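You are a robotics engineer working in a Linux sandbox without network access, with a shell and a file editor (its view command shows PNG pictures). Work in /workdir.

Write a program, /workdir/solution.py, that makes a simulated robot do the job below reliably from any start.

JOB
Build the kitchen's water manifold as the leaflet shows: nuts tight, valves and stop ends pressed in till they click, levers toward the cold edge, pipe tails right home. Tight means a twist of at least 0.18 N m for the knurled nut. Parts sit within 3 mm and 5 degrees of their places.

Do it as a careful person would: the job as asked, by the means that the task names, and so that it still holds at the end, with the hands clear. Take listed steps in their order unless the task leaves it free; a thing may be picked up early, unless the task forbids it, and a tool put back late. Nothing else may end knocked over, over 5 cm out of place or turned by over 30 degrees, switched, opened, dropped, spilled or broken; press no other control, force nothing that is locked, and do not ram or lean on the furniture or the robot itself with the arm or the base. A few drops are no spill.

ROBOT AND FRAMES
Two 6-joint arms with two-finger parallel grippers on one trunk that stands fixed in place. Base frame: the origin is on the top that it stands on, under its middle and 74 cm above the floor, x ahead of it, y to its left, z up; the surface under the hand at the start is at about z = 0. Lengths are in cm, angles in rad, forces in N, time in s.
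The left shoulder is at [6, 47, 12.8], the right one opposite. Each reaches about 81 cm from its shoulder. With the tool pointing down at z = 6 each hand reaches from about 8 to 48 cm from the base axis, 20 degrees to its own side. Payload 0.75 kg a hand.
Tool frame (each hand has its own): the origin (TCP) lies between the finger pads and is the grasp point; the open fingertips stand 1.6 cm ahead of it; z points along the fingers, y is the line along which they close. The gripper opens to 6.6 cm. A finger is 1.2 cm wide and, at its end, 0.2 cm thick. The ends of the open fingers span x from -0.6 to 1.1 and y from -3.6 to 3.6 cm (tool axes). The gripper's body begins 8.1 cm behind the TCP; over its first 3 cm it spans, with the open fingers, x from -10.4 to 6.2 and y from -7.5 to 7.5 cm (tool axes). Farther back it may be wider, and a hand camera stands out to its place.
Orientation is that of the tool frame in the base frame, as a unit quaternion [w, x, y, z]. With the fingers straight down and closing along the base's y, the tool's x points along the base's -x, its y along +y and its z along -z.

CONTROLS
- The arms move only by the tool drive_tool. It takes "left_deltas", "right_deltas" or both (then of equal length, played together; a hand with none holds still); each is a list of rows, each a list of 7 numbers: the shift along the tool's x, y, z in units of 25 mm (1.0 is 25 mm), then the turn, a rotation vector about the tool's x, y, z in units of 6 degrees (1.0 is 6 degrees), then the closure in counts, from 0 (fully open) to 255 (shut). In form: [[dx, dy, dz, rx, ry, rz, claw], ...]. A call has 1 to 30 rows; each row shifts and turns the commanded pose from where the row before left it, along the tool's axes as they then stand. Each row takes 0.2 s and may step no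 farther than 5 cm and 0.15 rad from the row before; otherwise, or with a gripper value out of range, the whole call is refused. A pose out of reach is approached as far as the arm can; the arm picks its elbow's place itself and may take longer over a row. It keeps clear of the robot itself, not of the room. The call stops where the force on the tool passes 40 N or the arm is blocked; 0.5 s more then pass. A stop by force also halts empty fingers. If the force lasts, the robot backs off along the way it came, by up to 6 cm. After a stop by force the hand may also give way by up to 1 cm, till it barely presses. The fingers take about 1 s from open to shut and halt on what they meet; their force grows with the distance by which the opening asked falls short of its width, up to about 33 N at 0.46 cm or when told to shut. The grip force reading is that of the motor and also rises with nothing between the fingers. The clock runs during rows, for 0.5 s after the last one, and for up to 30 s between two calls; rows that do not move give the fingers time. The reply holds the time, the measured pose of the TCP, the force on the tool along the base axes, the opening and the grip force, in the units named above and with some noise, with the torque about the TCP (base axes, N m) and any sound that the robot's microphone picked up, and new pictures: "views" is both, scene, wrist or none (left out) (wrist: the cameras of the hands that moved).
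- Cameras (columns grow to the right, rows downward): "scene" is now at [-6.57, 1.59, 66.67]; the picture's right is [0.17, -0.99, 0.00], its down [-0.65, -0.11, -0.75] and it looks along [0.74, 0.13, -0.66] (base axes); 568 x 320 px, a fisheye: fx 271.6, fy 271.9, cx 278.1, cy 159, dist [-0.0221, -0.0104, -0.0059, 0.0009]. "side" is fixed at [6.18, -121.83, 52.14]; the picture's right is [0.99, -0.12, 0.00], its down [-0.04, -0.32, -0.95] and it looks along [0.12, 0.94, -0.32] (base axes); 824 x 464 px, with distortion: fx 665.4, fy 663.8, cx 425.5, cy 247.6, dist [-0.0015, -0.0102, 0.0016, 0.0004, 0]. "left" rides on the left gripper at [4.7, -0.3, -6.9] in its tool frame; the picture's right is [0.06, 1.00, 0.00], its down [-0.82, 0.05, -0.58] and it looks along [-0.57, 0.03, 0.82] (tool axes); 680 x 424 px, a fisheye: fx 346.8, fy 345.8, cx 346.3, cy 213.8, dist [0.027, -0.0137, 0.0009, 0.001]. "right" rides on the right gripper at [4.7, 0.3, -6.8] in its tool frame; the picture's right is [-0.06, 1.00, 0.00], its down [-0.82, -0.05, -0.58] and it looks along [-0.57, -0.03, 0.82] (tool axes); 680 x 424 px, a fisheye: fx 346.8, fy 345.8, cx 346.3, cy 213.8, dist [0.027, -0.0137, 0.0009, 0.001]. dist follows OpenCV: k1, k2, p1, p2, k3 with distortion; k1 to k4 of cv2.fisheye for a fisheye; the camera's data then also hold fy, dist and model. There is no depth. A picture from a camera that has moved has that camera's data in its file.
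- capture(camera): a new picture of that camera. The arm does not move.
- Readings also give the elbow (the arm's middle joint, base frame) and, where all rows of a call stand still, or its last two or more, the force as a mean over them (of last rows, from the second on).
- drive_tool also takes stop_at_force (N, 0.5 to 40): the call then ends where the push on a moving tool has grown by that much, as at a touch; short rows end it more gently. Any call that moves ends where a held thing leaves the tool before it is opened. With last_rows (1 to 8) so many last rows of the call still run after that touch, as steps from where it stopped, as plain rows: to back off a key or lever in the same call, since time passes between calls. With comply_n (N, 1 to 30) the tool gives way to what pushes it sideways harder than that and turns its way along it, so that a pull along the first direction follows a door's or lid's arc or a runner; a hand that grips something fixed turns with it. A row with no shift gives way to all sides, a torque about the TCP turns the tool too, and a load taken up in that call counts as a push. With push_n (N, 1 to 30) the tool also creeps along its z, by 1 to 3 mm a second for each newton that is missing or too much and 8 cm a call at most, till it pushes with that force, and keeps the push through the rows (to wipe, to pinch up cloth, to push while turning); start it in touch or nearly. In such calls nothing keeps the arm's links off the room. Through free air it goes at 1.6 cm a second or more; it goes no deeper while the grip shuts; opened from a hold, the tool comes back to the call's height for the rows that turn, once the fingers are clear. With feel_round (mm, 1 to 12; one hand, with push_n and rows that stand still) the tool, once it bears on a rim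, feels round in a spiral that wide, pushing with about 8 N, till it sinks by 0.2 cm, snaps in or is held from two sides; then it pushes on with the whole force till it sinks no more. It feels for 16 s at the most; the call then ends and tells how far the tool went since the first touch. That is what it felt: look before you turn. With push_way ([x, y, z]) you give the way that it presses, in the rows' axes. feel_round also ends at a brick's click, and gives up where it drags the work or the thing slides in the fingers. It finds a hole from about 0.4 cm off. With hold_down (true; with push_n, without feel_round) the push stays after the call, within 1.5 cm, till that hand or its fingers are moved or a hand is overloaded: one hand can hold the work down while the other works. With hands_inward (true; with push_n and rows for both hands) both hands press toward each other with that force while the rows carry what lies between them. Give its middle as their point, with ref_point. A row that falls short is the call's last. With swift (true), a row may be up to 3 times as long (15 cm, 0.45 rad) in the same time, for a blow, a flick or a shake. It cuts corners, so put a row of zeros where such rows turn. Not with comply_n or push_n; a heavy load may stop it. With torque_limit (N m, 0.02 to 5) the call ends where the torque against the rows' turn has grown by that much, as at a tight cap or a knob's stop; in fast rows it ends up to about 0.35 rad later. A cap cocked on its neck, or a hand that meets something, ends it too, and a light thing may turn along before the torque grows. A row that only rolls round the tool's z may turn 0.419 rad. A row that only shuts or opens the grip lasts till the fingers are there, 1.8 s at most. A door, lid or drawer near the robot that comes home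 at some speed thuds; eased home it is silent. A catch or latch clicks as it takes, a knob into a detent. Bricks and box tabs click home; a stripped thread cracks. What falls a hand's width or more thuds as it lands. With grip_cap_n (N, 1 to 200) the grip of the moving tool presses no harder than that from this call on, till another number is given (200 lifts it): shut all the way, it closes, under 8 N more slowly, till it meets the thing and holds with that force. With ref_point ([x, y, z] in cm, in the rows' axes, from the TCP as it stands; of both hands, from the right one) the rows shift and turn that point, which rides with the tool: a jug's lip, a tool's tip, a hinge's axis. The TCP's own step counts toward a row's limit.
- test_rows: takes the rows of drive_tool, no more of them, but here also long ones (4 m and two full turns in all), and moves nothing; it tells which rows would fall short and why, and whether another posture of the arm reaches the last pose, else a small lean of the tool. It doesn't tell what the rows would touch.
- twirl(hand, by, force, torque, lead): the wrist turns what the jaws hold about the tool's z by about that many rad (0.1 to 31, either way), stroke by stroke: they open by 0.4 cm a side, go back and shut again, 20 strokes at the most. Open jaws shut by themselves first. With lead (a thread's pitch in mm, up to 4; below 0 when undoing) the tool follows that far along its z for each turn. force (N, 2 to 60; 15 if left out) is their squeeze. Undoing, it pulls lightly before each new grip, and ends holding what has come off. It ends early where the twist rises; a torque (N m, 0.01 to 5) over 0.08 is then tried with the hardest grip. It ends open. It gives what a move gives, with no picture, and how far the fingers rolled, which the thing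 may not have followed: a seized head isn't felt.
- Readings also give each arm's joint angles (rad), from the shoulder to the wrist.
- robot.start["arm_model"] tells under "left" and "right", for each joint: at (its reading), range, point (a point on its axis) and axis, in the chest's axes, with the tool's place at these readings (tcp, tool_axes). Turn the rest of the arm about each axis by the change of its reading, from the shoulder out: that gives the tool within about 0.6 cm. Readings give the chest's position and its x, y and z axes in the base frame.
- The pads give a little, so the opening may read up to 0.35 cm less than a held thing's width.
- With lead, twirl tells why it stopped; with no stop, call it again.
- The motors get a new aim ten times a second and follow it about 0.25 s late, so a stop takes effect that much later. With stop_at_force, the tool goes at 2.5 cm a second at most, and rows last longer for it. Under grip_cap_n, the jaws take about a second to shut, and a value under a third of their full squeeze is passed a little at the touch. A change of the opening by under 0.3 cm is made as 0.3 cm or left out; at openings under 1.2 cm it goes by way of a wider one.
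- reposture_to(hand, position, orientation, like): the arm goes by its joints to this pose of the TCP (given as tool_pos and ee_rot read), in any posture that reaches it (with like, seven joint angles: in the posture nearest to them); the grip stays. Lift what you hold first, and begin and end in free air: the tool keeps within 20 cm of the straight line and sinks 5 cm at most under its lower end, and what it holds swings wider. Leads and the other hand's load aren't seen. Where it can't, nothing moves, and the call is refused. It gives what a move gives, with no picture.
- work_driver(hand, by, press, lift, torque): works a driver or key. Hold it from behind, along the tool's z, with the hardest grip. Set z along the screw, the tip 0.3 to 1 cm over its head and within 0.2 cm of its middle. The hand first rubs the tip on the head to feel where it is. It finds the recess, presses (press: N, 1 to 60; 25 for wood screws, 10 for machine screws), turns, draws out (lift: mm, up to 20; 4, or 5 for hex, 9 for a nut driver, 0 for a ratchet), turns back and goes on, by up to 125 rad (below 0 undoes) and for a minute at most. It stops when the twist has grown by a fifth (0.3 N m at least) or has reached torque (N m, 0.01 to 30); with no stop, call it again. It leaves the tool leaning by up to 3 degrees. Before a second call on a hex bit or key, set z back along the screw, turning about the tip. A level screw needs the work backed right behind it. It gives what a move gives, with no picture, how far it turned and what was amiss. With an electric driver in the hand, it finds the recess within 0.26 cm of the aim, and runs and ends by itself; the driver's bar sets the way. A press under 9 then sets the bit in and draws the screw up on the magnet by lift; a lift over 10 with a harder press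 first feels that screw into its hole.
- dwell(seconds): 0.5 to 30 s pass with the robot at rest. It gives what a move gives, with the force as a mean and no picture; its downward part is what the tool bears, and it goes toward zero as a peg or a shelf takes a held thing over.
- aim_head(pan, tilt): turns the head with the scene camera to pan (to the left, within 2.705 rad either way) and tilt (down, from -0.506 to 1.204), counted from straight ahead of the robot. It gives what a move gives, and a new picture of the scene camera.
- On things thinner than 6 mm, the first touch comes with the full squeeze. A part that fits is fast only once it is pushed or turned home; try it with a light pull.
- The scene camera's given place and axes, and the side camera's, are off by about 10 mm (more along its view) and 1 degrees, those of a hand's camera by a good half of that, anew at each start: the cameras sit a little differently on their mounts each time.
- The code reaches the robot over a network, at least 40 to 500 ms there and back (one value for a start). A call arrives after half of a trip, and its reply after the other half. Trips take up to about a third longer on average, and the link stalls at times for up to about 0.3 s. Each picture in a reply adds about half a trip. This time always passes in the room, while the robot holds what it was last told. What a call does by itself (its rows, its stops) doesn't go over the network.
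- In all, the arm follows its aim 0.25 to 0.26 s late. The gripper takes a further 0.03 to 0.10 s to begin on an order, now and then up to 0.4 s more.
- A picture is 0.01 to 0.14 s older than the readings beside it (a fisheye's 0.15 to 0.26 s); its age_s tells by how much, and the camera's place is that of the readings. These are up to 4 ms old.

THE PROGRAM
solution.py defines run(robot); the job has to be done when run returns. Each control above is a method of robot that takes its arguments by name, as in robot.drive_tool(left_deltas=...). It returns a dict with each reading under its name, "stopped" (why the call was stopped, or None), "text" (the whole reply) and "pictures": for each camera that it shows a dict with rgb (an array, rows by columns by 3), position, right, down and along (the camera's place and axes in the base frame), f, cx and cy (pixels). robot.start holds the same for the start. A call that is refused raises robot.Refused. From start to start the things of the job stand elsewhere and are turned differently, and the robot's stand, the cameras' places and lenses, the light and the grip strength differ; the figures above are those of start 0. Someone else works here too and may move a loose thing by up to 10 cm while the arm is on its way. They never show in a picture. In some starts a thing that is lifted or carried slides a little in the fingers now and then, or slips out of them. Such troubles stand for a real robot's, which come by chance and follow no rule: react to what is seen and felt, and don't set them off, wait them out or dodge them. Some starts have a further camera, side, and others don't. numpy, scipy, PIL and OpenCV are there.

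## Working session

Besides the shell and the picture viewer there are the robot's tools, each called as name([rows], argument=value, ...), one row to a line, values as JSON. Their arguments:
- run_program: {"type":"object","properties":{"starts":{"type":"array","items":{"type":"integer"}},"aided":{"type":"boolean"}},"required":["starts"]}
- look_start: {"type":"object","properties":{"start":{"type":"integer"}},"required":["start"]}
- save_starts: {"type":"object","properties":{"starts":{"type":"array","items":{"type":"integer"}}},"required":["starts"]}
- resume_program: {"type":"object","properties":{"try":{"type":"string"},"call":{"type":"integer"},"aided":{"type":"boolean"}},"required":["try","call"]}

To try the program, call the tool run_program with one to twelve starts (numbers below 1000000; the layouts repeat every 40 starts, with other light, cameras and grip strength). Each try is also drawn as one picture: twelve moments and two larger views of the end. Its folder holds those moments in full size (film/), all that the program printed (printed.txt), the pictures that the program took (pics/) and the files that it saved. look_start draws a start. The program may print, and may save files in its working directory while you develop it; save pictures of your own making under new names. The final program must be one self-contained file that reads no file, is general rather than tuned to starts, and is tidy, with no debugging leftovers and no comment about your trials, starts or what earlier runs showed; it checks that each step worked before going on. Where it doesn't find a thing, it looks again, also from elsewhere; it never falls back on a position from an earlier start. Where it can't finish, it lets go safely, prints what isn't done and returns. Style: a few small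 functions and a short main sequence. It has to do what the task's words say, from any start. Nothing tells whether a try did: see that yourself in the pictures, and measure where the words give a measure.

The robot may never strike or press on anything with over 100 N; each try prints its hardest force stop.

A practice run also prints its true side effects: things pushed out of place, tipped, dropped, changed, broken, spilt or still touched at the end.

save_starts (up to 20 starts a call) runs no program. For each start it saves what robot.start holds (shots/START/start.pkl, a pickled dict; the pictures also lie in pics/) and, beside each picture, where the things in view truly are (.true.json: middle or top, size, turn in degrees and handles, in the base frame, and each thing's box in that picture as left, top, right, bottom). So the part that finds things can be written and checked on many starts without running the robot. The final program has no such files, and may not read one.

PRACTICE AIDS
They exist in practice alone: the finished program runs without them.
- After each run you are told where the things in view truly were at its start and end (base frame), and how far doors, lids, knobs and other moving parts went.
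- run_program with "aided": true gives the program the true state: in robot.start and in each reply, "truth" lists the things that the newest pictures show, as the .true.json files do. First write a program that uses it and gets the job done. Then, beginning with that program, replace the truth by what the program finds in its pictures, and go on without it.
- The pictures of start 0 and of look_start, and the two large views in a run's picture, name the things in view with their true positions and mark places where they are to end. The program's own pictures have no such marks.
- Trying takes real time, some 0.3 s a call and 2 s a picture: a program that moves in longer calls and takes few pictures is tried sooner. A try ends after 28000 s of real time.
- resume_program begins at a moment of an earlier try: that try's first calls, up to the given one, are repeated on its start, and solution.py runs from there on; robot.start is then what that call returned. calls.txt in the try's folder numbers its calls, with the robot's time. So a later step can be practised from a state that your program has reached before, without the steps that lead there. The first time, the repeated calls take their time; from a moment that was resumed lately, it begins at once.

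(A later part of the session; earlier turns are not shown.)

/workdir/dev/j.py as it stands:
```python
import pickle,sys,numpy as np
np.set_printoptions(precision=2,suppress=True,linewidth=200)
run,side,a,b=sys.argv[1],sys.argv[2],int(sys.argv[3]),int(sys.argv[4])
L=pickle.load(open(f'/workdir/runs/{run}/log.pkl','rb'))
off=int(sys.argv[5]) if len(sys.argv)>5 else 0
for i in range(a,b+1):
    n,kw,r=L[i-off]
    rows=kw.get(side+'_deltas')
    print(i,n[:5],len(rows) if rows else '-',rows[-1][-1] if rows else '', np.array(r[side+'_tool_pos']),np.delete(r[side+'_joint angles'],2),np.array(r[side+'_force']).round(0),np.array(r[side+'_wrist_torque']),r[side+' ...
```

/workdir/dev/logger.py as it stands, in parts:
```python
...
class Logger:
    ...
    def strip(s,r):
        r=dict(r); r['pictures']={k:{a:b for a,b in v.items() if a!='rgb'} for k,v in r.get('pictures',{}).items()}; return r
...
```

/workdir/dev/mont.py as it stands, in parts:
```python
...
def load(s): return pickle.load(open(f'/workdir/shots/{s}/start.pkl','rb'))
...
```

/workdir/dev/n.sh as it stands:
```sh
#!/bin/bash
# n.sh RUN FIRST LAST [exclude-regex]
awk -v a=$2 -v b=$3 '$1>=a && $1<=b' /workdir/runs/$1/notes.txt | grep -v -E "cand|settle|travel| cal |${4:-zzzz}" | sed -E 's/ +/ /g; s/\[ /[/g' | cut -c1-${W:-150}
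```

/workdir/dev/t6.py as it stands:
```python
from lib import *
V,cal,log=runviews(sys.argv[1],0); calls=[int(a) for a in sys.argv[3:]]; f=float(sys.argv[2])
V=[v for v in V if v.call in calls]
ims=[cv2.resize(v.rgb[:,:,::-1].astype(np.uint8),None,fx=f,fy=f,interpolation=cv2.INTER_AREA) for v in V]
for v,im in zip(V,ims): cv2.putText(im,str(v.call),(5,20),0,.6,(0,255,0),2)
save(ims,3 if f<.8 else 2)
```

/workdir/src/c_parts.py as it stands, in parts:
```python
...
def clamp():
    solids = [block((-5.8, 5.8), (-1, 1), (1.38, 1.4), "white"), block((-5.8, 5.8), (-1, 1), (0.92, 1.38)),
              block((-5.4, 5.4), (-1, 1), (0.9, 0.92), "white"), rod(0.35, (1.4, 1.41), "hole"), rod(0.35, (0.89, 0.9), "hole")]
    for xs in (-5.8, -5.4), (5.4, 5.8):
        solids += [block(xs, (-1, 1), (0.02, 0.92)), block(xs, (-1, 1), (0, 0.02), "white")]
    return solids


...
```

```bash
cd /workdir; python3 - <<'E'
import pickle,glob,numpy as np
np.set_printoptions(precision=2,suppress=True,linewidth=200)
rows=[]
for f in sorted(glob.glob('runs/0[12]*/log.pkl')):
    try: L=pickle.load(open(f,'rb'))
    except Exception as e: continue
    for i in range(1,len(L)):
        n,kw,r=L[i]; p=L[i-1][2]
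        if n!='drive_tool' or 'left_tool_pos' not in p: continue
        for s in('left','right'):
            if s+'_deltas' in kw:
                q0=np.delete(p[s+'_joint angles'],2); q1=np.delete(r[s+'_joint angles'],2)
                rows.append((f.split('/')[1],i,s,q0[2],q1[2],q0[1],q1[1],np.linalg.norm(r[s+'_force']),'passed its limit' in (r['stopped'] or ''),len(kw[s+'_deltas']),r[s+'_tool_pos'][2],r[s+'_opening']))
for x in rows:
    if x[8] or min(x[3],x[4])<0.6 and x[0]!='024_start17': print(x[0],x[1],x[2],np.array(x[3:8]),*x[8:])
q=np.array([(x[4],x[7]) for x in rows if x[10]>8])
for lo in np.arange(.4,2.2,.15):
    m=(q[:,0]>=lo)&(q[:,0]<lo+.15)
    if m.any(): print('%.2f'%lo,m.sum(),np.percentile(q[m,1],[50,90,100]))
E
```

```text
010_start0 17 right [ 1.72  0.57  0.17  0.8  22.48] False 17 16.54 6.61
010_start0 18 right [ 0.57  1.1   0.8   0.49 18.64] False 13 16.85 6.61
010_start0 19 right [ 1.1   0.52  0.49  0.81 21.91] False 13 17.67 6.61
010_start0 20 right [ 0.52  0.72  0.81  0.74 21.9 ] False 11 15.1 6.61
010_start0 21 right [0.72 0.59 0.74 0.79 1.49] False 13 17.64 6.61
010_start0 22 right [ 0.59  0.52  0.79  0.82 16.79] False 13 16.69 6.61
010_start0 23 right [ 0.52  0.62  0.82  0.79 25.46] False 10 17.31 6.61
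011_start29 4 left [ 2.15  0.53 -0.2   0.82 19.31] False 20 16.61 6.59
011_start29 5 left [ 0.53  1.36  0.82  0.32 13.98] False 14 16.83 6.59
011_start29 9 left [0.61 0.54 0.77 0.82 7.81] False 14 16.67 6.59
011_start29 10 left [ 0.54  1.03  0.82  0.55 16.86] False 11 17.56 6.59
011_start29 14 left [ 1.87  0.56  0.04  0.81 19.9 ] False 18 16.88 6.59
011_start29 15 left [ 0.56  1.7   0.81 -0.24  4.94] False 18 26.78 6.59
011_start29 17 right [ 1.96  0.56 -0.02  0.81 24.54] False 19 16.26 6.59
011_start29 18 right [ 0.56  1.5   0.81  0.22 13.53] False 15 17.06 6.59
011_start29 19 right [ 1.5   0.56  0.22  0.87 24.58] False 15 14.27 6.59
011_start29 20 right [ 0.56  1.25  0.87  0.42 15.84] False 24 15.8 6.59
011_start29 27 right [ 1.98  0.51 -0.04  0.84 24.3 ] False 19 16.18 6.59
011_start29 28 right [ 0.51  1.71  0.84 -0.26 11.06] False 19 27.09 6.59
011_start33 18 right [ 1.03  0.52  0.51  0.83 21.41] False 20 16.61 6.6
011_start33 19 right [ 0.52  0.59  0.83  0.79 23.41] False 19 16.89 6.6
011_start33 20 right [ 0.59  1.37  0.79  0.42 14.47] False 14 13.93 6.6
011_start33 24 right [ 1.01  0.5   0.52  0.84 21.04] False 19 17.1 6.6
011_start33 25 right [ 0.5   0.61  0.84  0.78 16.37] False 18 16.89 6.6
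011_start5 6 left [ 1.81  0.54 -0.03  0.86 24.27] False 17 14.89 6.61
011_start5 7 left [ 0.54  1.3   0.86  0.36 16.07] False 26 17.76 6.61
011_start5 8 left [1.3  0.5  0.36 0.83 2.47] False 16 17.04 6.61
011_start5 9 left [ 0.5   1.57  0.83  0.18 13.45] False 16 17.99 6.61
011_start5 14 left [ 1.8   0.53 -0.03  0.86 23.87] False 17 14.9 6.61
011_start5 15 left [ 0.53  1.72  0.86 -0.24  6.4 ] False 29 26.16 6.61
011_start8 9 left [ 1.42  0.55  0.28  0.8  21.27] False 16 16.84 6.6
011_start8 10 left [ 0.55  1.66  0.8   0.1  11.13] False 16 18.51 6.6
011_start8 18 right [ 1.22  0.6   0.4   0.76 23.18] False 13 18.49 6.6
011_start8 19 right [ 0.6   0.86  0.76  0.66 22.46] False 11 16.32 6.6
011_start8 20 right [ 0.86  0.54  0.66  0.81 12.21] False 19 17.04 6.6
011_start8 21 right [ 0.54  1.51  0.81  0.33 13.16] False 15 14.01 6.6
011_start8 26 right [ 0.85  0.56  0.65  0.8  13.95] False 19 17.0 6.6
011_start8 27 right [ 0.56  1.5   0.8   0.33 14.31] False 15 13.99 6.6
012_start6 6 left [ 1.8   0.58 -0.02  0.84 21.69] False 19 14.15 6.59
012_start6 7 left [ 0.58  1.31  0.84  0.35 14.48] False 26 17.31 6.59
012_start6 8 left [ 1.31  0.59  0.35  0.78 17.53] False 18 16.67 6.59
012_start6 9 left [ 0.59  1.56  0.78  0.18 12.39] False 18 17.7 6.59
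012_start6 17 right [ 1.81  0.52  0.09  0.83 18.78] False 21 16.54 6.59
012_start6 18 right [ 0.52  1.21  0.83  0.42 16.65] False 15 16.73 6.59
012_start6 20 right [ 0.85  0.53  0.66  0.82 21.89] False 13 17.31 6.59
012_start6 21 right [ 0.53  0.76  0.82  0.7  12.6 ] False 10 17.01 6.59
012_start6 25 right [ 1.75  0.54  0.14  0.82 23.46] False 20 16.49 6.59
012_start6 26 right [ 0.54  1.19  0.82  0.43 16.15] False 14 16.84 6.59
016_start6 42 right [ 2.14  0.6  -0.11  0.83 14.68] False 29 14.79 2.46
016_start6 43 right [0.6  0.69 0.83 0.85 7.8 ] False 11 10.34 2.46
016_start6 68 right [0.72 0.91 0.74 0.63 3.63] True 29 15.25 6.59
016_start6 99 right [0.86 0.49 0.84 0.84 5.27] False 11 16.36 3.29
016_start6 100 right [ 0.49  0.51  0.84  0.83 14.11] False 2 16.23 6.59
016_start6 101 right [ 0.51  1.62  0.83  0.2  10.33] False 21 13.58 6.59
016_start6 108 right [ 1.64  0.51  0.24  0.79 14.1 ] False 15 17.76 1.35
016_start6 109 right [0.51 0.46 0.79 0.84 5.93] False 10 16.6 1.35
016_start6 110 right [ 0.46  0.46  0.84  0.84 22.74] False 9 16.46 1.35
016_start6 111 right [ 0.46  0.44  0.84  0.84 23.9 ] False 9 16.85 1.35
016_start6 112 right [ 0.44  0.52  0.84  0.81 25.13] False 2 16.62 1.35
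016_start6 113 right [ 0.52  0.54  0.81  0.8  25.53] False 2 16.35 1.35
016_start6 114 right [ 0.54  0.57  0.8   0.79 25.88] False 1 16.02 1.35
016_start6 115 right [ 0.57  0.57  0.79  0.79 23.16] False 2 15.98 1.35
016_start6 116 right [ 0.57  0.61  0.79  0.78 24.77] False 1 15.39 1.35
017_start0 49 right [ 2.38  2.38 -0.02 -0.02  4.26] True 4 1.6 0.0
017_start0 57 right [ 2.74  2.74 -0.15 -0.15  3.61] True 4 1.39 0.0
017_start0 66 right [2.41 2.42 0.06 0.06 8.03] True 4 1.3 0.0
017_start0 74 right [ 2.59  2.59 -0.11 -0.11  4.67] True 4 2.09 0.0
017_start7 49 right [ 2.38  2.38 -0.01 -0.02  2.52] True 4 1.57 0.0
017_start7 56 right [ 2.73  2.74 -0.18 -0.19  3.01] True 4 2.02 0.0
017_start7 63 right [2.41 2.41 0.04 0.04 4.46] True 4 2.07 0.0
017_start7 72 right [ 2.6   2.61 -0.09 -0.09  7.38] True 4 1.4 0.0
018_start6 70 right [0.93 0.93 0.77 0.77 1.53] True 3 8.99 2.48
018_start6 75 right [ 0.98  0.57  0.66  0.8  22.7 ] False 10 16.41 3.48
018_start6 76 right [ 0.57  0.56  0.8   0.8  17.45] False 2 16.46 6.59
018_start6 77 right [ 0.56  1.43  0.8   0.34 13.03] False 15 13.42 6.59
018_start6 85 right [ 1.48  0.52  0.34  0.76 11.88] False 30 18.8 1.35
018_start6 86 right [0.52 0.61 0.76 0.74 3.9 ] False 9 17.62 1.35
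018_start6 112 right [ 0.73  0.55  0.71  0.71 20.57] False 8 21.82 2.46
019_start0 8 left [ 1.77  0.47 -0.01  0.88 19.55] False 20 15.77 6.61
019_start0 9 left [ 0.47  0.49  0.88  0.8  18.52] False 15 18.68 6.61
019_start0 10 left [ 0.49  1.57  0.8   0.19 12.96] False 18 16.64 6.61
019_start0 12 left [ 1.28  0.46  0.35  0.83 20.23] False 18 17.7 6.61
019_start0 13 left [ 0.46  1.54  0.83  0.19 10.57] False 18 18.59 6.61
019_start0 19 right [ 1.71  0.46  0.15  0.83 22.51] False 20 18.08 6.61
019_start0 20 right [ 0.46  1.1   0.83  0.47 18.38] False 15 17.91 6.61
019_start0 22 right [0.71 0.49 0.71 0.82 7.93] False 13 18.61 6.61
019_start0 23 right [0.49 0.46 0.82 0.83 2.35] False 13 17.64 6.61
019_start0 24 right [ 0.46  0.64  0.83  0.75 25.25] False 10 18.61 6.61
019_start0 29 right [ 1.7   0.49  0.16  0.82 10.64] False 20 17.82 6.61
019_start0 30 right [ 0.49  1.68  0.82 -0.22 10.25] False 22 26.58 6.61
019_start6 8 left [ 1.78  0.5  -0.02  0.87 22.87] False 20 15.05 6.59
019_start6 9 left [ 0.5   1.29  0.87  0.36 15.26] False 26 17.7 6.59
019_start6 10 left [ 1.29  0.47  0.36  0.83 14.82] False 18 17.5 6.59
019_start6 11 left [ 0.47  1.55  0.83  0.18 12.41] False 18 17.91 6.59
019_start6 19 right [ 1.81  0.49  0.08  0.82 20.98] False 21 17.92 6.59
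019_start6 20 right [ 0.49  1.21  0.82  0.4  15.97] False 15 17.85 6.59
019_start6 22 right [ 0.86  0.44  0.63  0.84 20.4 ] False 13 18.78 6.59
019_start6 23 right [ 0.44  0.76  0.84  0.68 23.84] False 10 18.41 6.59
019_start6 27 right [ 1.75  0.48  0.13  0.82 22.29] False 21 17.95 6.59
019_start6 28 right [ 0.48  1.19  0.82  0.41 16.38] False 15 17.92 6.59
020_start0 8 left [ 1.77  0.51 -0.01  0.85 19.99] False 20 15.76 6.61
020_start0 9 left [ 0.51  1.57  0.85  0.19 12.27] False 27 16.82 6.61
020_start0 11 left [ 1.27  0.47  0.37  0.82 19.79] False 18 17.61 6.61
020_start0 12 left [ 0.47  1.54  0.82  0.19 13.27] False 18 18.55 6.61
020_start0 19 right [ 1.71  0.47  0.15  0.82 22.08] False 20 18.11 6.61
020_start0 20 right [ 0.47  1.1   0.82  0.47 12.88] False 15 17.91 6.61
020_start0 22 right [ 0.72  0.52  0.7   0.82 11.03] False 13 18.27 6.61
020_start0 23 right [0.52 0.46 0.82 0.83 8.74] False 13 17.69 6.61
020_start0 24 right [ 0.46  0.65  0.83  0.74 25.48] False 10 18.59 6.61
020_start0 29 right [1.7  0.49 0.16 0.82 9.05] False 20 17.79 6.61
020_start0 30 right [ 0.49  1.68  0.82 -0.22 10.1 ] False 22 26.62 6.61
020_start0 98 left [ 2.67  2.66 -0.5  -0.51  6.37] True 2 5.47 0.0
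020_start6 8 left [ 1.78  0.47 -0.02  0.89 22.4 ] False 20 15.02 6.59
020_start6 9 left [ 0.47  1.3   0.89  0.35 13.61] False 26 17.63 6.59
020_start6 10 left [ 1.3   0.5   0.35  0.82 22.14] False 18 17.46 6.59
020_start6 11 left [ 0.5   1.55  0.82  0.18 13.67] False 18 17.94 6.59
020_start6 19 right [ 1.81  0.48  0.08  0.83 21.3 ] False 21 17.96 6.59
020_start6 20 right [ 0.48  1.21  0.83  0.4  15.32] False 15 17.83 6.59
020_start6 22 right [0.85 0.46 0.64 0.83 2.63] False 13 18.78 6.59
020_start6 23 right [ 0.46  0.77  0.83  0.67 22.85] False 10 18.38 6.59
020_start6 27 right [1.74 0.46 0.13 0.84 8.71] False 21 17.78 6.59
020_start6 28 right [ 0.46  1.19  0.84  0.41 17.44] False 15 17.95 6.59
022_start6 249 right [ 0.87  0.88  0.79  0.79 13.28] True 1 8.05 2.46
022_start6 277 right [ 0.86  0.87  0.8   0.81 11.4 ] True 1 7.74 2.46
024_start0 8 left [ 1.77  0.49 -0.01  0.87 20.51] False 20 15.78 6.61
024_start0 9 left [ 0.49  1.57  0.87  0.18 11.26] False 27 16.83 6.61
024_start0 11 left [ 1.26  0.47  0.37  0.83 19.51] False 18 17.65 6.61
024_start0 12 left [ 0.47  1.54  0.83  0.19 12.88] False 18 18.57 6.61
024_start0 19 right [ 1.71  0.45  0.15  0.84 21.98] False 20 18.07 6.61
024_start0 20 right [ 0.45  1.11  0.84  0.47 14.28] False 15 17.85 6.61
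024_start0 22 right [0.72 0.49 0.7  0.82 8.57] False 13 18.76 6.61
024_start0 23 right [ 0.49  0.46  0.82  0.82 12.81] False 13 18.35 6.61
024_start0 24 right [ 0.46  0.65  0.82  0.75 25.93] False 10 18.62 6.61
024_start0 29 right [ 1.7   0.52  0.16  0.81 23.17] False 20 17.9 6.61
024_start0 30 right [ 0.52  1.68  0.81 -0.22 10.29] False 22 26.67 6.61
024_start0 217 left [ 0.81  0.52  0.82  0.84 20.74] False 5 14.66 2.96
024_start0 218 left [0.52 0.52 0.84 0.84 5.33] False 2 14.64 4.86
024_start0 220 left [ 0.53  1.96  0.84  0.   10.3 ] False 23 11.5 4.86
024_start0 622 right [1.6  1.62 0.37 0.38 2.55] True 6 6.13 2.32
024_start0 630 right [1.61 1.62 0.38 0.38 4.77] True 6 6.08 2.32
024_start17 74 left [ 0.46  0.61  0.97  0.97 23.41] True 2 4.67 2.58
024_start17 81 left [ 0.49  0.5   1.    1.   10.04] True 6 5.78 2.58
024_start17 86 left [ 0.48  0.5   1.03  1.03 16.36] True 3 4.53 2.58
024_start17 91 left [ 0.47  0.48  1.04  1.04 14.98] True 4 4.75 2.58
024_start17 96 left [0.5  0.49 1.04 1.04 3.97] True 3 4.44 2.58
024_start17 109 left [ 0.45  0.47  1.04  1.03 24.16] True 16 5.17 2.58
024_start17 116 left [ 0.45  0.48  1.03  1.03 10.58] True 12 5.1 2.58
024_start17 121 left [0.49 0.51 1.03 1.03 1.96] True 3 4.25 2.58
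024_start17 128 left [ 0.46  0.49  1.03  1.03 21.95] True 15 5.01 2.58
024_start29 6 left [ 2.13  0.48 -0.2   0.82 19.26] False 24 18.05 6.59
024_start29 7 left [ 0.48  1.36  0.82  0.3  10.62] False 17 17.83 6.59
024_start29 8 left [ 1.36  0.5   0.3   0.86 19.98] False 16 16.26 6.59
024_start29 9 left [ 0.5   1.07  0.86  0.51 16.29] False 24 16.74 6.59
024_start29 10 left [1.07 0.47 0.51 0.82 6.3 ] False 14 19.22 6.59
024_start29 11 left [ 0.47  1.02  0.82  0.53 17.64] False 10 18.89 6.59
024_start29 15 left [ 1.86  0.45  0.03  0.84 17.96] False 22 18.23 6.59
024_start29 16 left [ 0.45  1.36  0.84  0.3  14.07] False 17 17.88 6.59
024_start29 19 right [ 1.94  0.45 -0.03  0.84 23.25] False 23 17.87 6.59
024_start29 20 right [ 0.45  1.49  0.84  0.2  12.91] False 18 18.04 6.59
024_start29 21 right [ 1.49  0.51  0.2   0.87 22.35] False 17 15.78 6.59
024_start29 22 right [ 0.51  1.24  0.87  0.41 15.96] False 24 16.86 6.59
024_start29 29 right [ 1.97  0.47 -0.05  0.83 23.56] False 23 17.88 6.59
024_start29 30 right [ 0.47  1.69  0.83 -0.23 10.32] False 22 26.85 6.59
024_start29 83 left [ 0.74  0.46  0.87  0.9  19.2 ] False 5 13.11 3.59
024_start29 84 left [ 0.46  0.43  0.9   0.92 18.75] False 2 13.13 5.07
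024_start29 86 left [ 0.43  2.21  0.92 -0.25  8.44] False 30 12.13 5.07
024_start6 8 left [ 1.78  0.49 -0.02  0.88 21.46] False 20 15.08 6.59
024_start6 9 left [ 0.49  1.3   0.88  0.35 10.88] False 26 17.66 6.59
024_start6 10 left [ 1.3   0.51  0.35  0.81 22.56] False 18 17.43 6.59
024_start6 11 left [ 0.51  1.55  0.81  0.18 12.32] False 18 17.93 6.59
024_start6 19 right [ 1.8   0.49  0.08  0.82 22.87] False 21 17.91 6.59
024_start6 20 right [ 0.49  1.22  0.82  0.4  16.12] False 15 17.84 6.59
024_start6 22 right [ 0.85  0.41  0.63  0.86 20.03] False 13 18.82 6.59
024_start6 23 right [ 0.41  0.75  0.86  0.68 23.24] False 10 18.45 6.59
024_start6 27 right [ 1.74  0.47  0.13  0.83 21.8 ] False 21 17.92 6.59
024_start6 28 right [ 0.47  1.18  0.83  0.41 13.48] False 15 17.94 6.59
024_start6 463 right [ 2.11  0.49 -0.02  0.84 23.  ] False 24 16.36 2.46
024_start6 464 right [ 0.49  0.63  0.84  0.81 25.16] False 2 13.74 2.46
024_start6 494 right [ 0.73  0.56  0.72  0.83 23.1 ] False 2 14.17 2.51
024_start6 495 right [ 0.56  0.65  0.83  0.82 14.08] False 5 11.95 2.51
024_start6 508 right [ 0.62  0.56  0.84  0.88 22.96] False 1 11.37 2.51
024_start6 509 right [0.56 0.53 0.88 0.89 4.11] False 9 11.44 2.51
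024_start6 510 right [ 0.53  0.54  0.89  0.89 16.57] False 3 11.23 2.51
024_start6 511 right [ 0.54  0.55  0.89  0.89 18.14] False 2 11.06 2.51
024_start6 512 right [ 0.55  0.55  0.89  0.89 17.66] False 1 10.92 2.51
024_start6 513 right [0.55 0.56 0.89 0.89 3.22] False 1 10.53 2.51
024_start6 514 right [ 0.56  0.58  0.89  0.89 23.69] False 2 10.36 2.51
024_start6 515 right [ 0.58  0.59  0.89  0.88 22.36] False 1 10.33 2.51
024_start6 516 right [ 0.59  0.61  0.88  0.87 22.12] False 1 10.23 2.51
024_start6 528 right [ 0.64  0.53  0.87  0.89 23.13] False 3 11.88 3.59
024_start6 529 right [0.53 0.48 0.89 0.8  5.85] False 5 17.89 3.59
024_start6 530 right [0.48 0.48 0.8  0.8  3.96] False 2 17.98 5.1
024_start6 532 right [ 0.47  1.46  0.8   0.25 12.92] False 30 16.6 5.1
024_start6 540 right [ 1.74  0.53  0.23  0.81 20.81] False 21 16.31 2.51
024_start6 541 right [ 0.53  0.78  0.81  0.72 22.8 ] False 3 13.82 2.51
024_start6 579 right [ 0.7   0.5   0.72  0.77 21.64] False 3 19.43 2.51
024_start6 581 right [ 0.49  0.72  0.77  0.72 23.05] False 7 15.54 2.51
024_start6 671 right [ 0.69  0.48  0.76  0.9  12.45] False 2 12.3 2.24
024_start6 672 right [ 0.48  0.6   0.9   0.89 26.14] False 5 9.73 2.24
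024_start6 673 right [ 0.6   0.58  0.89  0.89 22.01] False 1 10.25 2.24
024_start6 674 right [ 0.58  0.59  0.89  0.9  16.93] False 9 9.49 2.24
024_start6 675 right [ 0.59  0.59  0.9   0.9  22.91] False 9 9.47 2.24
024_start6 676 right [0.59 0.59 0.9  0.9  2.16] False 9 9.51 2.24
024_start6 677 right [ 0.59  0.63  0.9   0.89 22.65] False 3 8.55 2.24
024_start6 696 right [0.64 0.46 0.87 0.87 4.27] False 5 15.24 3.43
024_start6 697 right [0.46 0.46 0.87 0.86 5.32] False 2 15.29 4.94
024_start6 699 right [ 0.47  2.19  0.86 -0.28  9.37] False 30 13.49 4.94
024_start6 776 right [ 0.79  0.6   0.63  0.67 22.74] False 4 23.53 1.35
024_start6 778 right [ 0.58  0.83  0.67  0.6  16.06] False 30 20.46 1.35
024_start6 848 right [0.95 0.96 0.7  0.7  9.34] True 8 11.53 1.35
024_start6 920 right [ 0.92  0.49  0.64  0.69 20.36] False 10 23.44 2.54
024_start6 922 right [ 0.47  1.7   0.7  -0.19 10.09] False 30 25.43 2.54
024_start6 965 right [ 2.03  0.48  0.06  0.76 22.06] False 22 21.41 1.35
024_start6 966 right [ 0.48  0.49  0.76  0.81 11.8 ] False 2 18.84 1.35
024_start6 967 right [0.49 0.53 0.81 0.81 7.4 ] False 5 17.41 1.35
024_start6 968 right [ 0.53  0.55  0.81  0.81 10.41] False 1 16.86 1.35
024_start6 969 right [0.55 0.55 0.81 0.81 8.73] False 9 16.86 1.35
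024_start6 970 right [ 0.55  0.55  0.81  0.82 23.16] False 9 16.36 1.35
024_start6 971 right [ 0.55  0.58  0.82  0.82 22.51] False 4 15.43 1.35
024_start6 972 right [ 0.58  0.63  0.82  0.81 24.45] False 5 14.19 1.35
024_start6 1002 right [ 0.63  0.5   0.68  0.78 21.05] False 2 19.19 1.35
024_start6 1003 right [0.5  0.52 0.78 0.81 2.94] False 5 17.04 1.35
024_start6 1004 right [ 0.52  0.55  0.81  0.8  24.86] False 1 16.47 1.35
024_start6 1005 right [ 0.55  0.53  0.8   0.81 22.89] False 9 17.17 1.35
024_start6 1006 right [0.53 0.54 0.81 0.81 2.77] False 9 16.67 1.35
024_start6 1007 right [0.54 0.56 0.81 0.81 3.45] False 3 16.04 1.35
024_start6 1008 right [ 0.56  0.62  0.81  0.79 25.83] False 4 14.97 1.35
024_start6 1028 right [0.71 0.55 0.75 0.74 5.14] False 5 20.01 2.54
024_start6 1029 right [ 0.55  0.54  0.74  0.74 12.45] False 2 20.26 4.05
024_start6 1031 right [ 0.54  1.68  0.74  0.12 11.99] False 30 15.91 4.05
024_start6 1040 right [ 1.78  0.48  0.21  0.74 18.91] False 18 21.53 1.35
024_start6 1041 right [ 0.48  0.76  0.74  0.65 23.37] False 3 18.59 1.35
024_start6 1077 right [2.03 0.42 0.01 0.76 2.2 ] False 20 21.86 1.35
024_start6 1078 right [0.42 0.5  0.76 0.77 6.75] False 2 19.05 1.35
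024_start6 1079 right [ 0.5   0.58  0.77  0.76 18.41] False 5 17.14 1.35
024_start6 1080 right [ 0.58  0.59  0.76  0.76 16.13] False 1 17.05 1.35
024_start6 1081 right [0.59 0.58 0.76 0.76 3.8 ] False 9 17.19 1.35
024_start6 1082 right [ 0.58  0.6   0.76  0.77 23.36] False 9 16.45 1.35
024_start6 1109 right [ 0.77  0.52  0.71  0.73 22.47] False 5 20.78 2.54
024_start6 1110 right [ 0.52  0.52  0.73  0.73 10.11] False 2 20.82 4.05
024_start6 1112 right [ 0.51  1.66  0.73  0.11 11.66] False 16 16.05 4.05
024_start6 1126 right [ 0.74  0.55  0.67  0.72 23.27] False 4 20.66 1.35
024_start6 1128 right [ 0.55  0.83  0.72  0.62 17.8 ] False 14 19.07 1.35
024_start6 1200 right [0.76 0.53 0.76 0.76 7.36] False 9 20.66 5.05
024_start6 1202 right [ 0.53  1.7   0.75 -0.25  4.55] False 20 26.99 5.05
0.40 107 [19.26 23.16 25.53]
0.55 125 [19.9  24.69 34.32]
0.70 310 [18.28 23.92 36.15]
0.85 338 [15.25 23.2  36.93]
1.00 106 [13.66 17.31 33.2 ]
1.15 124 [11.89 16.57 30.36]
1.30 95 [11.36 20.97 29.92]
1.45 214 [10.24 12.92 29.69]
1.60 574 [ 8.85 11.03 17.5 ]
1.75 247 [ 8.72 10.51 13.86]
1.90 296 [ 7.8   9.76 12.42]
2.05 156 [ 7.52  9.15 11.65]
2.20 73 [ 7.46  9.45 11.12]
```

```bash
cd /workdir
W=120 dev/n.sh 024_start6 770 1000 "checkpoint|locate|spot|gripped" | awk '/lower/{last=$0; next} {if(last!="")print last; last=""; print}' | head -70
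```

```text
772 held 0.64 98 [0.35 -10.58 0.53 -0.15 0.06 -0.71]
772 MISHAP the pipe has slid in the fingers
776 plan pipe 1.78 right lean 35.07 [30.89 11.48 7.99] False
779 held 0.55 98 [0.02 1.12 0.12 0.07 -0.01 0.02]
781 held 0.62 96 [0.01 1.33 -0.01 0.04 0. 0.15]
788 lower 12.0 [-0.08 0.47 -0.25 -0.1 0.05 2.65] [-0.6 -1.8 13.9] 
791 held 0.73 97 [0.09 0.01 0.12 0.01 0.02 -0.08]
797 lower 12.0 [-0.21 0.17 -0.17 0.08 -0.16 2.67] [-1.1 -1.5 12. ] 
800 held 0.64 98 [-0.04 0.28 -0.04 -0.02 -0.01 -0.09]
806 lower 12.0 [0.1 0.62 -0.13 -0.16 0.01 2.8 ] [4.9 13.4 18.8] 
809 held 0.63 98 [-0.04 0.1 -0.03 0.02 -0.01 -0. ]
817 lower 12.0 [-0.35 0.19 -0.16 0.11 -0.31 2.72] [6.2 19. 11.2] 
820 held 0.77 98 [0.19 0.25 0.31 0.13 0.03 0.16]
827 lower 12.0 [-0.33 0.67 -0.24 -0.1 -0.21 2.66] [2.1 5.4 15.1] 
830 held 0.78 99 [-0.02 0.39 -0.04 0.1 -0.02 -0.05]
847 lower 32.0 [-1.46 -1.9 -1.06 0.91 -0.55 -1.08] [1.6 11. 27. ] 
848 STOP stopped in row 6 (right hand): the force on the tool passed its limit at 40 N (the readings are from after the 
848 MISHAP the right arm stopped in row 6 (right hand): the force on the tool passed its limit at 40 N (the readings are
853 plan pipe 1.62 right lean 31.74 [30.87 11.35 7.91] False
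855 held 0.61 128 [-0.28 2.58 -0.7 1.2 -0.05 -1.05]
855 MISHAP the pipe has slid in the fingers
859 plan pipe 3.59 right lean 28.54 [25.87 -21.98 0.83] False
861 held 0.61 138 [0.3 0.4 0.71 0.19 0.04 -0.39]
863 held 0.6 129 [-0.16 0.01 -0.39 -0.23 -0.02 0.39]
868 lower 4.0 [-0.17 1.01 0.03 -0.38 0. 1.58] [-3.4 -4.5 20.7] 
871 held 0.57 129 [-0.03 0.27 0.02 0.02 -0. 0.03]
878 lower 4.0 [-0.03 0.72 0.23 -0.29 -0.08 -0.17] [-3.9 -2.4 19.1] 
882 plan pipe 0.26 right lean 0.78 [27.31 2.72 7.78] False
894 held 0.58 108 [-0.09 -1.3 0.05 0.03 0.04 -0.32]
896 held 0.65 108 [-0.16 0.36 0. 0.03 0.01 -0.01]
915 lower 32.0 [0.44 -0.59 0.07 -0. -0.05 0.61] [4.8 12. 23.4] 
915 MISHAP the pipe is not home
955 SURVEY missing {}
955 plan pipe 2.41 right lean 24.99 [30.72 11.45 7.94] False
965 held 0.81 123 [0.05 -0.39 0.26 -0.03 0.02 -0.18]
967 held 0.77 123 [0.2 0.07 0.01 0.04 -0.03 -0.01]
986 lower 32.0 [-0.78 1.35 0.22 -0.82 -0.49 -1.61] [6.6 15.3 29.9] 
990 RESULT pipe 2.4 4.0 0.7 64 [0.23 -0.19 -1.22 -0.01 -0.02 0.24]
990 plan pipe 1.58 right lean 16.64 [26.13 10.71 7.93] False
```

```bash
cd /workdir; cat > dev/tries.py <<'E'
import re,sys
import numpy as np
run=sys.argv[1]; a=int(sys.argv[2]) if len(sys.argv)>2 else 0; b=int(sys.argv[3]) if len(sys.argv)>3 else 1e9
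seq=[]
def flush():
    global seq
    if seq:
        free=[s for s in seq if s[0]==0]
        f=lambda s:'%+.2f %+.2f z%.2f'%tuple(s[1][3:])
        print('     ',f(seq[0]),'|',f(free[-1]) if free else '','|',f(seq[-1]),'F%d'%seq[-1][0],'snap' if seq[-1][2] else '')
    seq=[]
for l in open(f'/workdir/runs/{run}/notes.txt'):
    m=re.match(r'(\d+) +(\w+)',l)
    if not m or not a<=int(m[1])<=b: continue
    if m[2]=='lower':
        v=[float(x) for x in re.findall(r'-?\d+\.\d*(?:e-?\d+)?',l)]; seq.append((v[0],v[1:7],'snap' in l))
    elif m[2] in('plan','held','MISHAP','RESULT'):
        flush()
        if m[2]!='held': print(re.sub(' +',' ',l.strip())[:90])
E
python3 dev/tries.py 024_start6 330 770; python3 dev/tries.py 024_start6 990 1200
```

```text
357 RESULT nut -10.8 0 0.71 51 [0.11 0.04 3.43 0.02 0.01 0.1 ]
357 plan red valve 1.93 right lean 24.42 [30.73 11.46 4.37] False
      -0.01 +0.08 z1.36 | +0.02 +0.21 z0.65 | -0.17 -0.22 z0.15 F32 
391 MISHAP the red valve is not home
428 plan red valve 0.1 left lean 0.66 [30.98 11.35 4.61] False
      -0.10 -0.03 z0.22 | -0.10 -0.03 z0.22 | -0.17 +0.10 z-0.40 F32 snap
451 RESULT red valve 2.4 4.0 0.9 75 [ 0.19 0.45 -1.39 -0.04 0.02 0.08]
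451 plan red valve 1.21 right lean 16.67 [26.05 10.73 4.38] False
      -0.10 -0.02 z1.72 | -0.04 +0.09 z1.34 | -0.10 -0.16 z0.06 F24 snap
483 RESULT red valve -2.4 4.0 0.86 85 [ 0.74 -0.88 -0.81 -0.11 -0.13 0.17]
483 plan red valve 0.79 right lean 8.6 [21.47 10.1 4.24] False
      -0.00 -0.17 z1.42 | +0.08 +0.04 z1.07 | +0.00 -0.04 z0.93 F12 
      -0.03 -0.05 z1.97 | +0.08 +0.03 z1.08 | -0.05 -0.14 z0.11 F32 snap
529 RESULT red valve -7.2 4.0 0.89 41 [ 0.08 0.01 -1.37 -0.07 -0.19 0.23]
529 plan blue valve 0.44 right lean 8.32 [32. 3.75 4.31] False
      -0.06 +0.04 z2.01 | -0.04 +0.11 z1.53 | -0.12 -0.10 z0.16 F32 snap
565 RESULT blue valve 2.4 -4.0 0.77 76 [ 1.05 -0.71 0.66 -0. 0.01 0.22]
565 plan blue valve 0.14 right lean 0.99 [27.17 2.83 4.16] False
575 MISHAP the blue valve has slid in the fingers
579 plan blue valve 0.31 right lean 5.92 [27.17 2.83 4.16] False
      +0.07 +0.04 z1.97 | +0.05 -0.00 z1.36 | +0.11 -0.02 z0.10 F20 snap
605 RESULT blue valve -2.4 -4.0 0.83 77 [-0.46 0.05 0.05 0.07 -0.06 0.19]
605 plan blue valve 2.87 right lean 42.62 [32. 0. 22.] True
631 plan blue valve 0.06 left lean 1.15 [22.41 2.3 4.17] False
      +0.01 -0.07 z1.83 | -0.04 -0.01 z1.38 | -0.09 -0.02 z0.12 F20 snap
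657 RESULT blue valve -7.2 -4.0 0.84 69 [ 0.31 0.38 1.31 -0.1 -0.03 0.34]
657 plan stop end 0.97 right lean 8.73 [36.72 4.26 4.27] False
      +0.00 +0.12 z1.17 | +0.00 +0.07 z1.14 | +0.05 +0.06 z-0.08 F32 snap
696 RESULT stop end 7.2 -4.0 0.82 40 [-0.08 0.21 1.9 -0.04 0.02 -0.1 ]
696 plan stop end 4.38 right lean 0.0 [ 25.85 -16.45 1.2 ] False
      -0.09 +0.04 z1.44 | +0.01 +0.08 z-0.22 | +0.06 +0.10 z-0.22 F4 
724 plan stop end 2.38 left lean 23.5 [35.52 12.16 4.39] False
      +0.04 -0.01 z1.81 | +0.02 -0.11 z0.91 | -0.01 -0.09 z-0.28 F16 snap
759 RESULT stop end 7.2 4.0 0.84 40 [-0.53 -0.06 -2.31 -0.02 -0.04 -0.23]
759 plan pipe 2.26 right lean 24.64 [30.89 11.48 7.99] False
990 RESULT pipe 2.4 4.0 0.7 64 [ 0.23 -0.19 -1.22 -0.01 -0.02 0.24]
990 plan pipe 1.58 right lean 16.64 [26.13 10.71 7.93] False
      +0.10 +0.04 z2.60 | +0.05 +0.09 z0.69 | +0.86 -0.07 z-1.68 F32 
1028 RESULT pipe -2.4 4.0 0.36 53 [ 0.13 -0.04 -15.22 -0.07 -0.2 0.14]
1028 plan pipe 1.06 right lean 17.02 [21.31 10.03 7.92] False
      -0.04 +0.04 z2.72 | -0.02 +0.12 z0.58 | -0.49 -0.37 z-1.52 F28 
1067 RESULT pipe -7.2 4.0 0.8 61 [ 0.12 -0.23 -0.2 0.08 0.2 0.39]
1067 plan pipe 0.63 right lean 9.07 [32.08 3.54 7.81] False
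      +0.01 +0.01 z2.53 | -0.03 +0.04 z0.83 | -0.47 -0.16 z-1.45 F32 
1109 RESULT pipe 2.4 -4.0 0.68 58 [ 0.19 -0.37 -0.15 0.06 0.11 0.43]
1109 plan pipe 0.27 right lean 0.45 [27.19 2.91 7.85] False
1122 MISHAP the pipe has slid in the fingers
1126 plan pipe 1.03 right lean 24.82 [27.1 2.93 7.77] False
1130 MISHAP the pipe has slid in the fingers
1134 plan pipe 1.13 right lean 25.35 [27.21 2.85 7.75] False
      +0.04 -0.07 z3.07 | +0.04 -0.07 z3.07 | -0.02 -0.05 z3.06 F12 
      -0.02 -0.08 z3.02 | -0.02 -0.08 z3.02 | +0.05 -0.06 z3.00 F12 
      -0.05 -0.06 z3.03 | -0.05 -0.06 z3.03 | -0.09 -0.07 z3.04 F12 
      +0.15 +0.10 z2.46 | +0.38 -0.05 z0.67 | +0.91 +0.20 z-1.58 F4 
1192 RESULT pipe -2.4 -4.0 0.64 54 [-0.01 0.05 4.09 0.56 -0.16 0.51]
1192 plan pipe 3.61 right lean 44.07 [32. 0. 22.] True
1195 MISHAP the pipe is not where it was
```

```bash
cd /workdir; W=110 dev/n.sh 024_start6 1080 1105 "checkpoint|locate|spot|gripped"; python3 - <<'E'
import pickle
L=pickle.load(open('/workdir/runs/024_start6/log.pkl','rb'))
print([(i,L[i][2]['right_opening'],L[i][2]['right_grasp_force']) for i in range(1084,1106,3)])
E
```

```text
1084 lower 0.0 [0.01 0.09 -0.11 0.01 0.01 2.53] [9.2 18.1 5.8] 
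1085 lower 0.0 [0.03 0.31 -0.09 -0.04 0.02 1.67] [11. 19.9 5.4] 
1086 lower 0.0 [0.03 0.31 -0.09 -0.04 0.03 0.83] [11.6 20.1 5. ] 
1087 lower 0.0 [0.23 -0.27 -0.19 -0.03 0.04 0.83] [10.2 16.7 8.2] 
1088 lower 4.0 [0.33 -0.51 -0.19 -0.02 0.04 0.83] [3. 5.9 4.7] 
1089 lower 8.0 [0.33 -0.51 -0.19 -0.08 0.03 0.82] [8.2 16.9 12.6] 
1090 lower 12.0 [0.43 -0.63 -0.09 -0.1 0.03 0.8 ] [9.1 14.6 16. ] 
1091 lower 12.0 [0.43 -0.63 -0.09 -0.11 0.04 0.79] [7.9 14.3 15.1] 
1092 lower 16.0 [0.32 -0.51 -0.1 -0.12 0.02 0.79] [2.1 0.8 10.5] 
1093 lower 20.0 [0.21 -0.5 -0.1 -0.15 0. 0.79] [4.2 7.8 17.8] 
1094 lower 24.0 [0.21 -0.5 -0.1 -0.22 0. 0.77] [6. 11.7 21.7] 
1095 lower 28.0 [0.12 -0.15 -0.1 -0.36 -0.07 0.74] [-3.9 -6.4 15. ] 
1096 lower 32.0 [0.01 -0.03 -0.1 -0.42 -0.12 0.49] [3.2 5.5 21.8] 
1097 lower 32.0 [0.01 0.09 -0.09 -0.44 -0.13 0.27] [4.7 8. 23.8] 
1098 lower 32.0 [-0.08 0.21 -0.19 -0.48 -0.16 0.05] [5. 7.6 24.1] 
1099 lower 32.0 [-0.09 0.21 -0.19 -0.47 -0.16 -0.21] [5. 7.6 24.2] 
1100 lower 32.0 [-0.09 0.21 -0.18 -0.48 -0.15 -0.45] [5.3 6.8 24.3] 
1101 lower 32.0 [-0.09 0.21 -0.18 -0.47 -0.16 -0.63] [4.3 7.9 23.4] 
1102 lower 32.0 [-0.08 0.32 -0.18 -0.48 -0.17 -0.87] [6. 9.2 23.8] 
1103 lower 32.0 [-0.08 0.32 -0.18 -0.48 -0.16 -1.14] [5.2 7.6 24.1] 
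1104 lower 32.0 [-0.08 0.32 -0.18 -0.5 -0.17 -1.43] [6. 10.2 26.6] 
1105 lower 32.0 [0.02 0.09 -0.18 -0.47 -0.16 -1.45] [7.4 13.5 30.6] 
[(1084, 1.35, 32.5), (1087, 1.35, 33.2), (1090, 1.35, 33.5), (1093, 1.35, 33.0), (1096, 1.35, 33.1), (1099, 1.35, 33.0), (1102, 1.38, 33.8), (1105, 1.35, 32.9)]
```

```bash
cd /workdir; python3 dev/t6.py 024_start6 1 1078 1079 1109 1192
```

```text
(no output)
```

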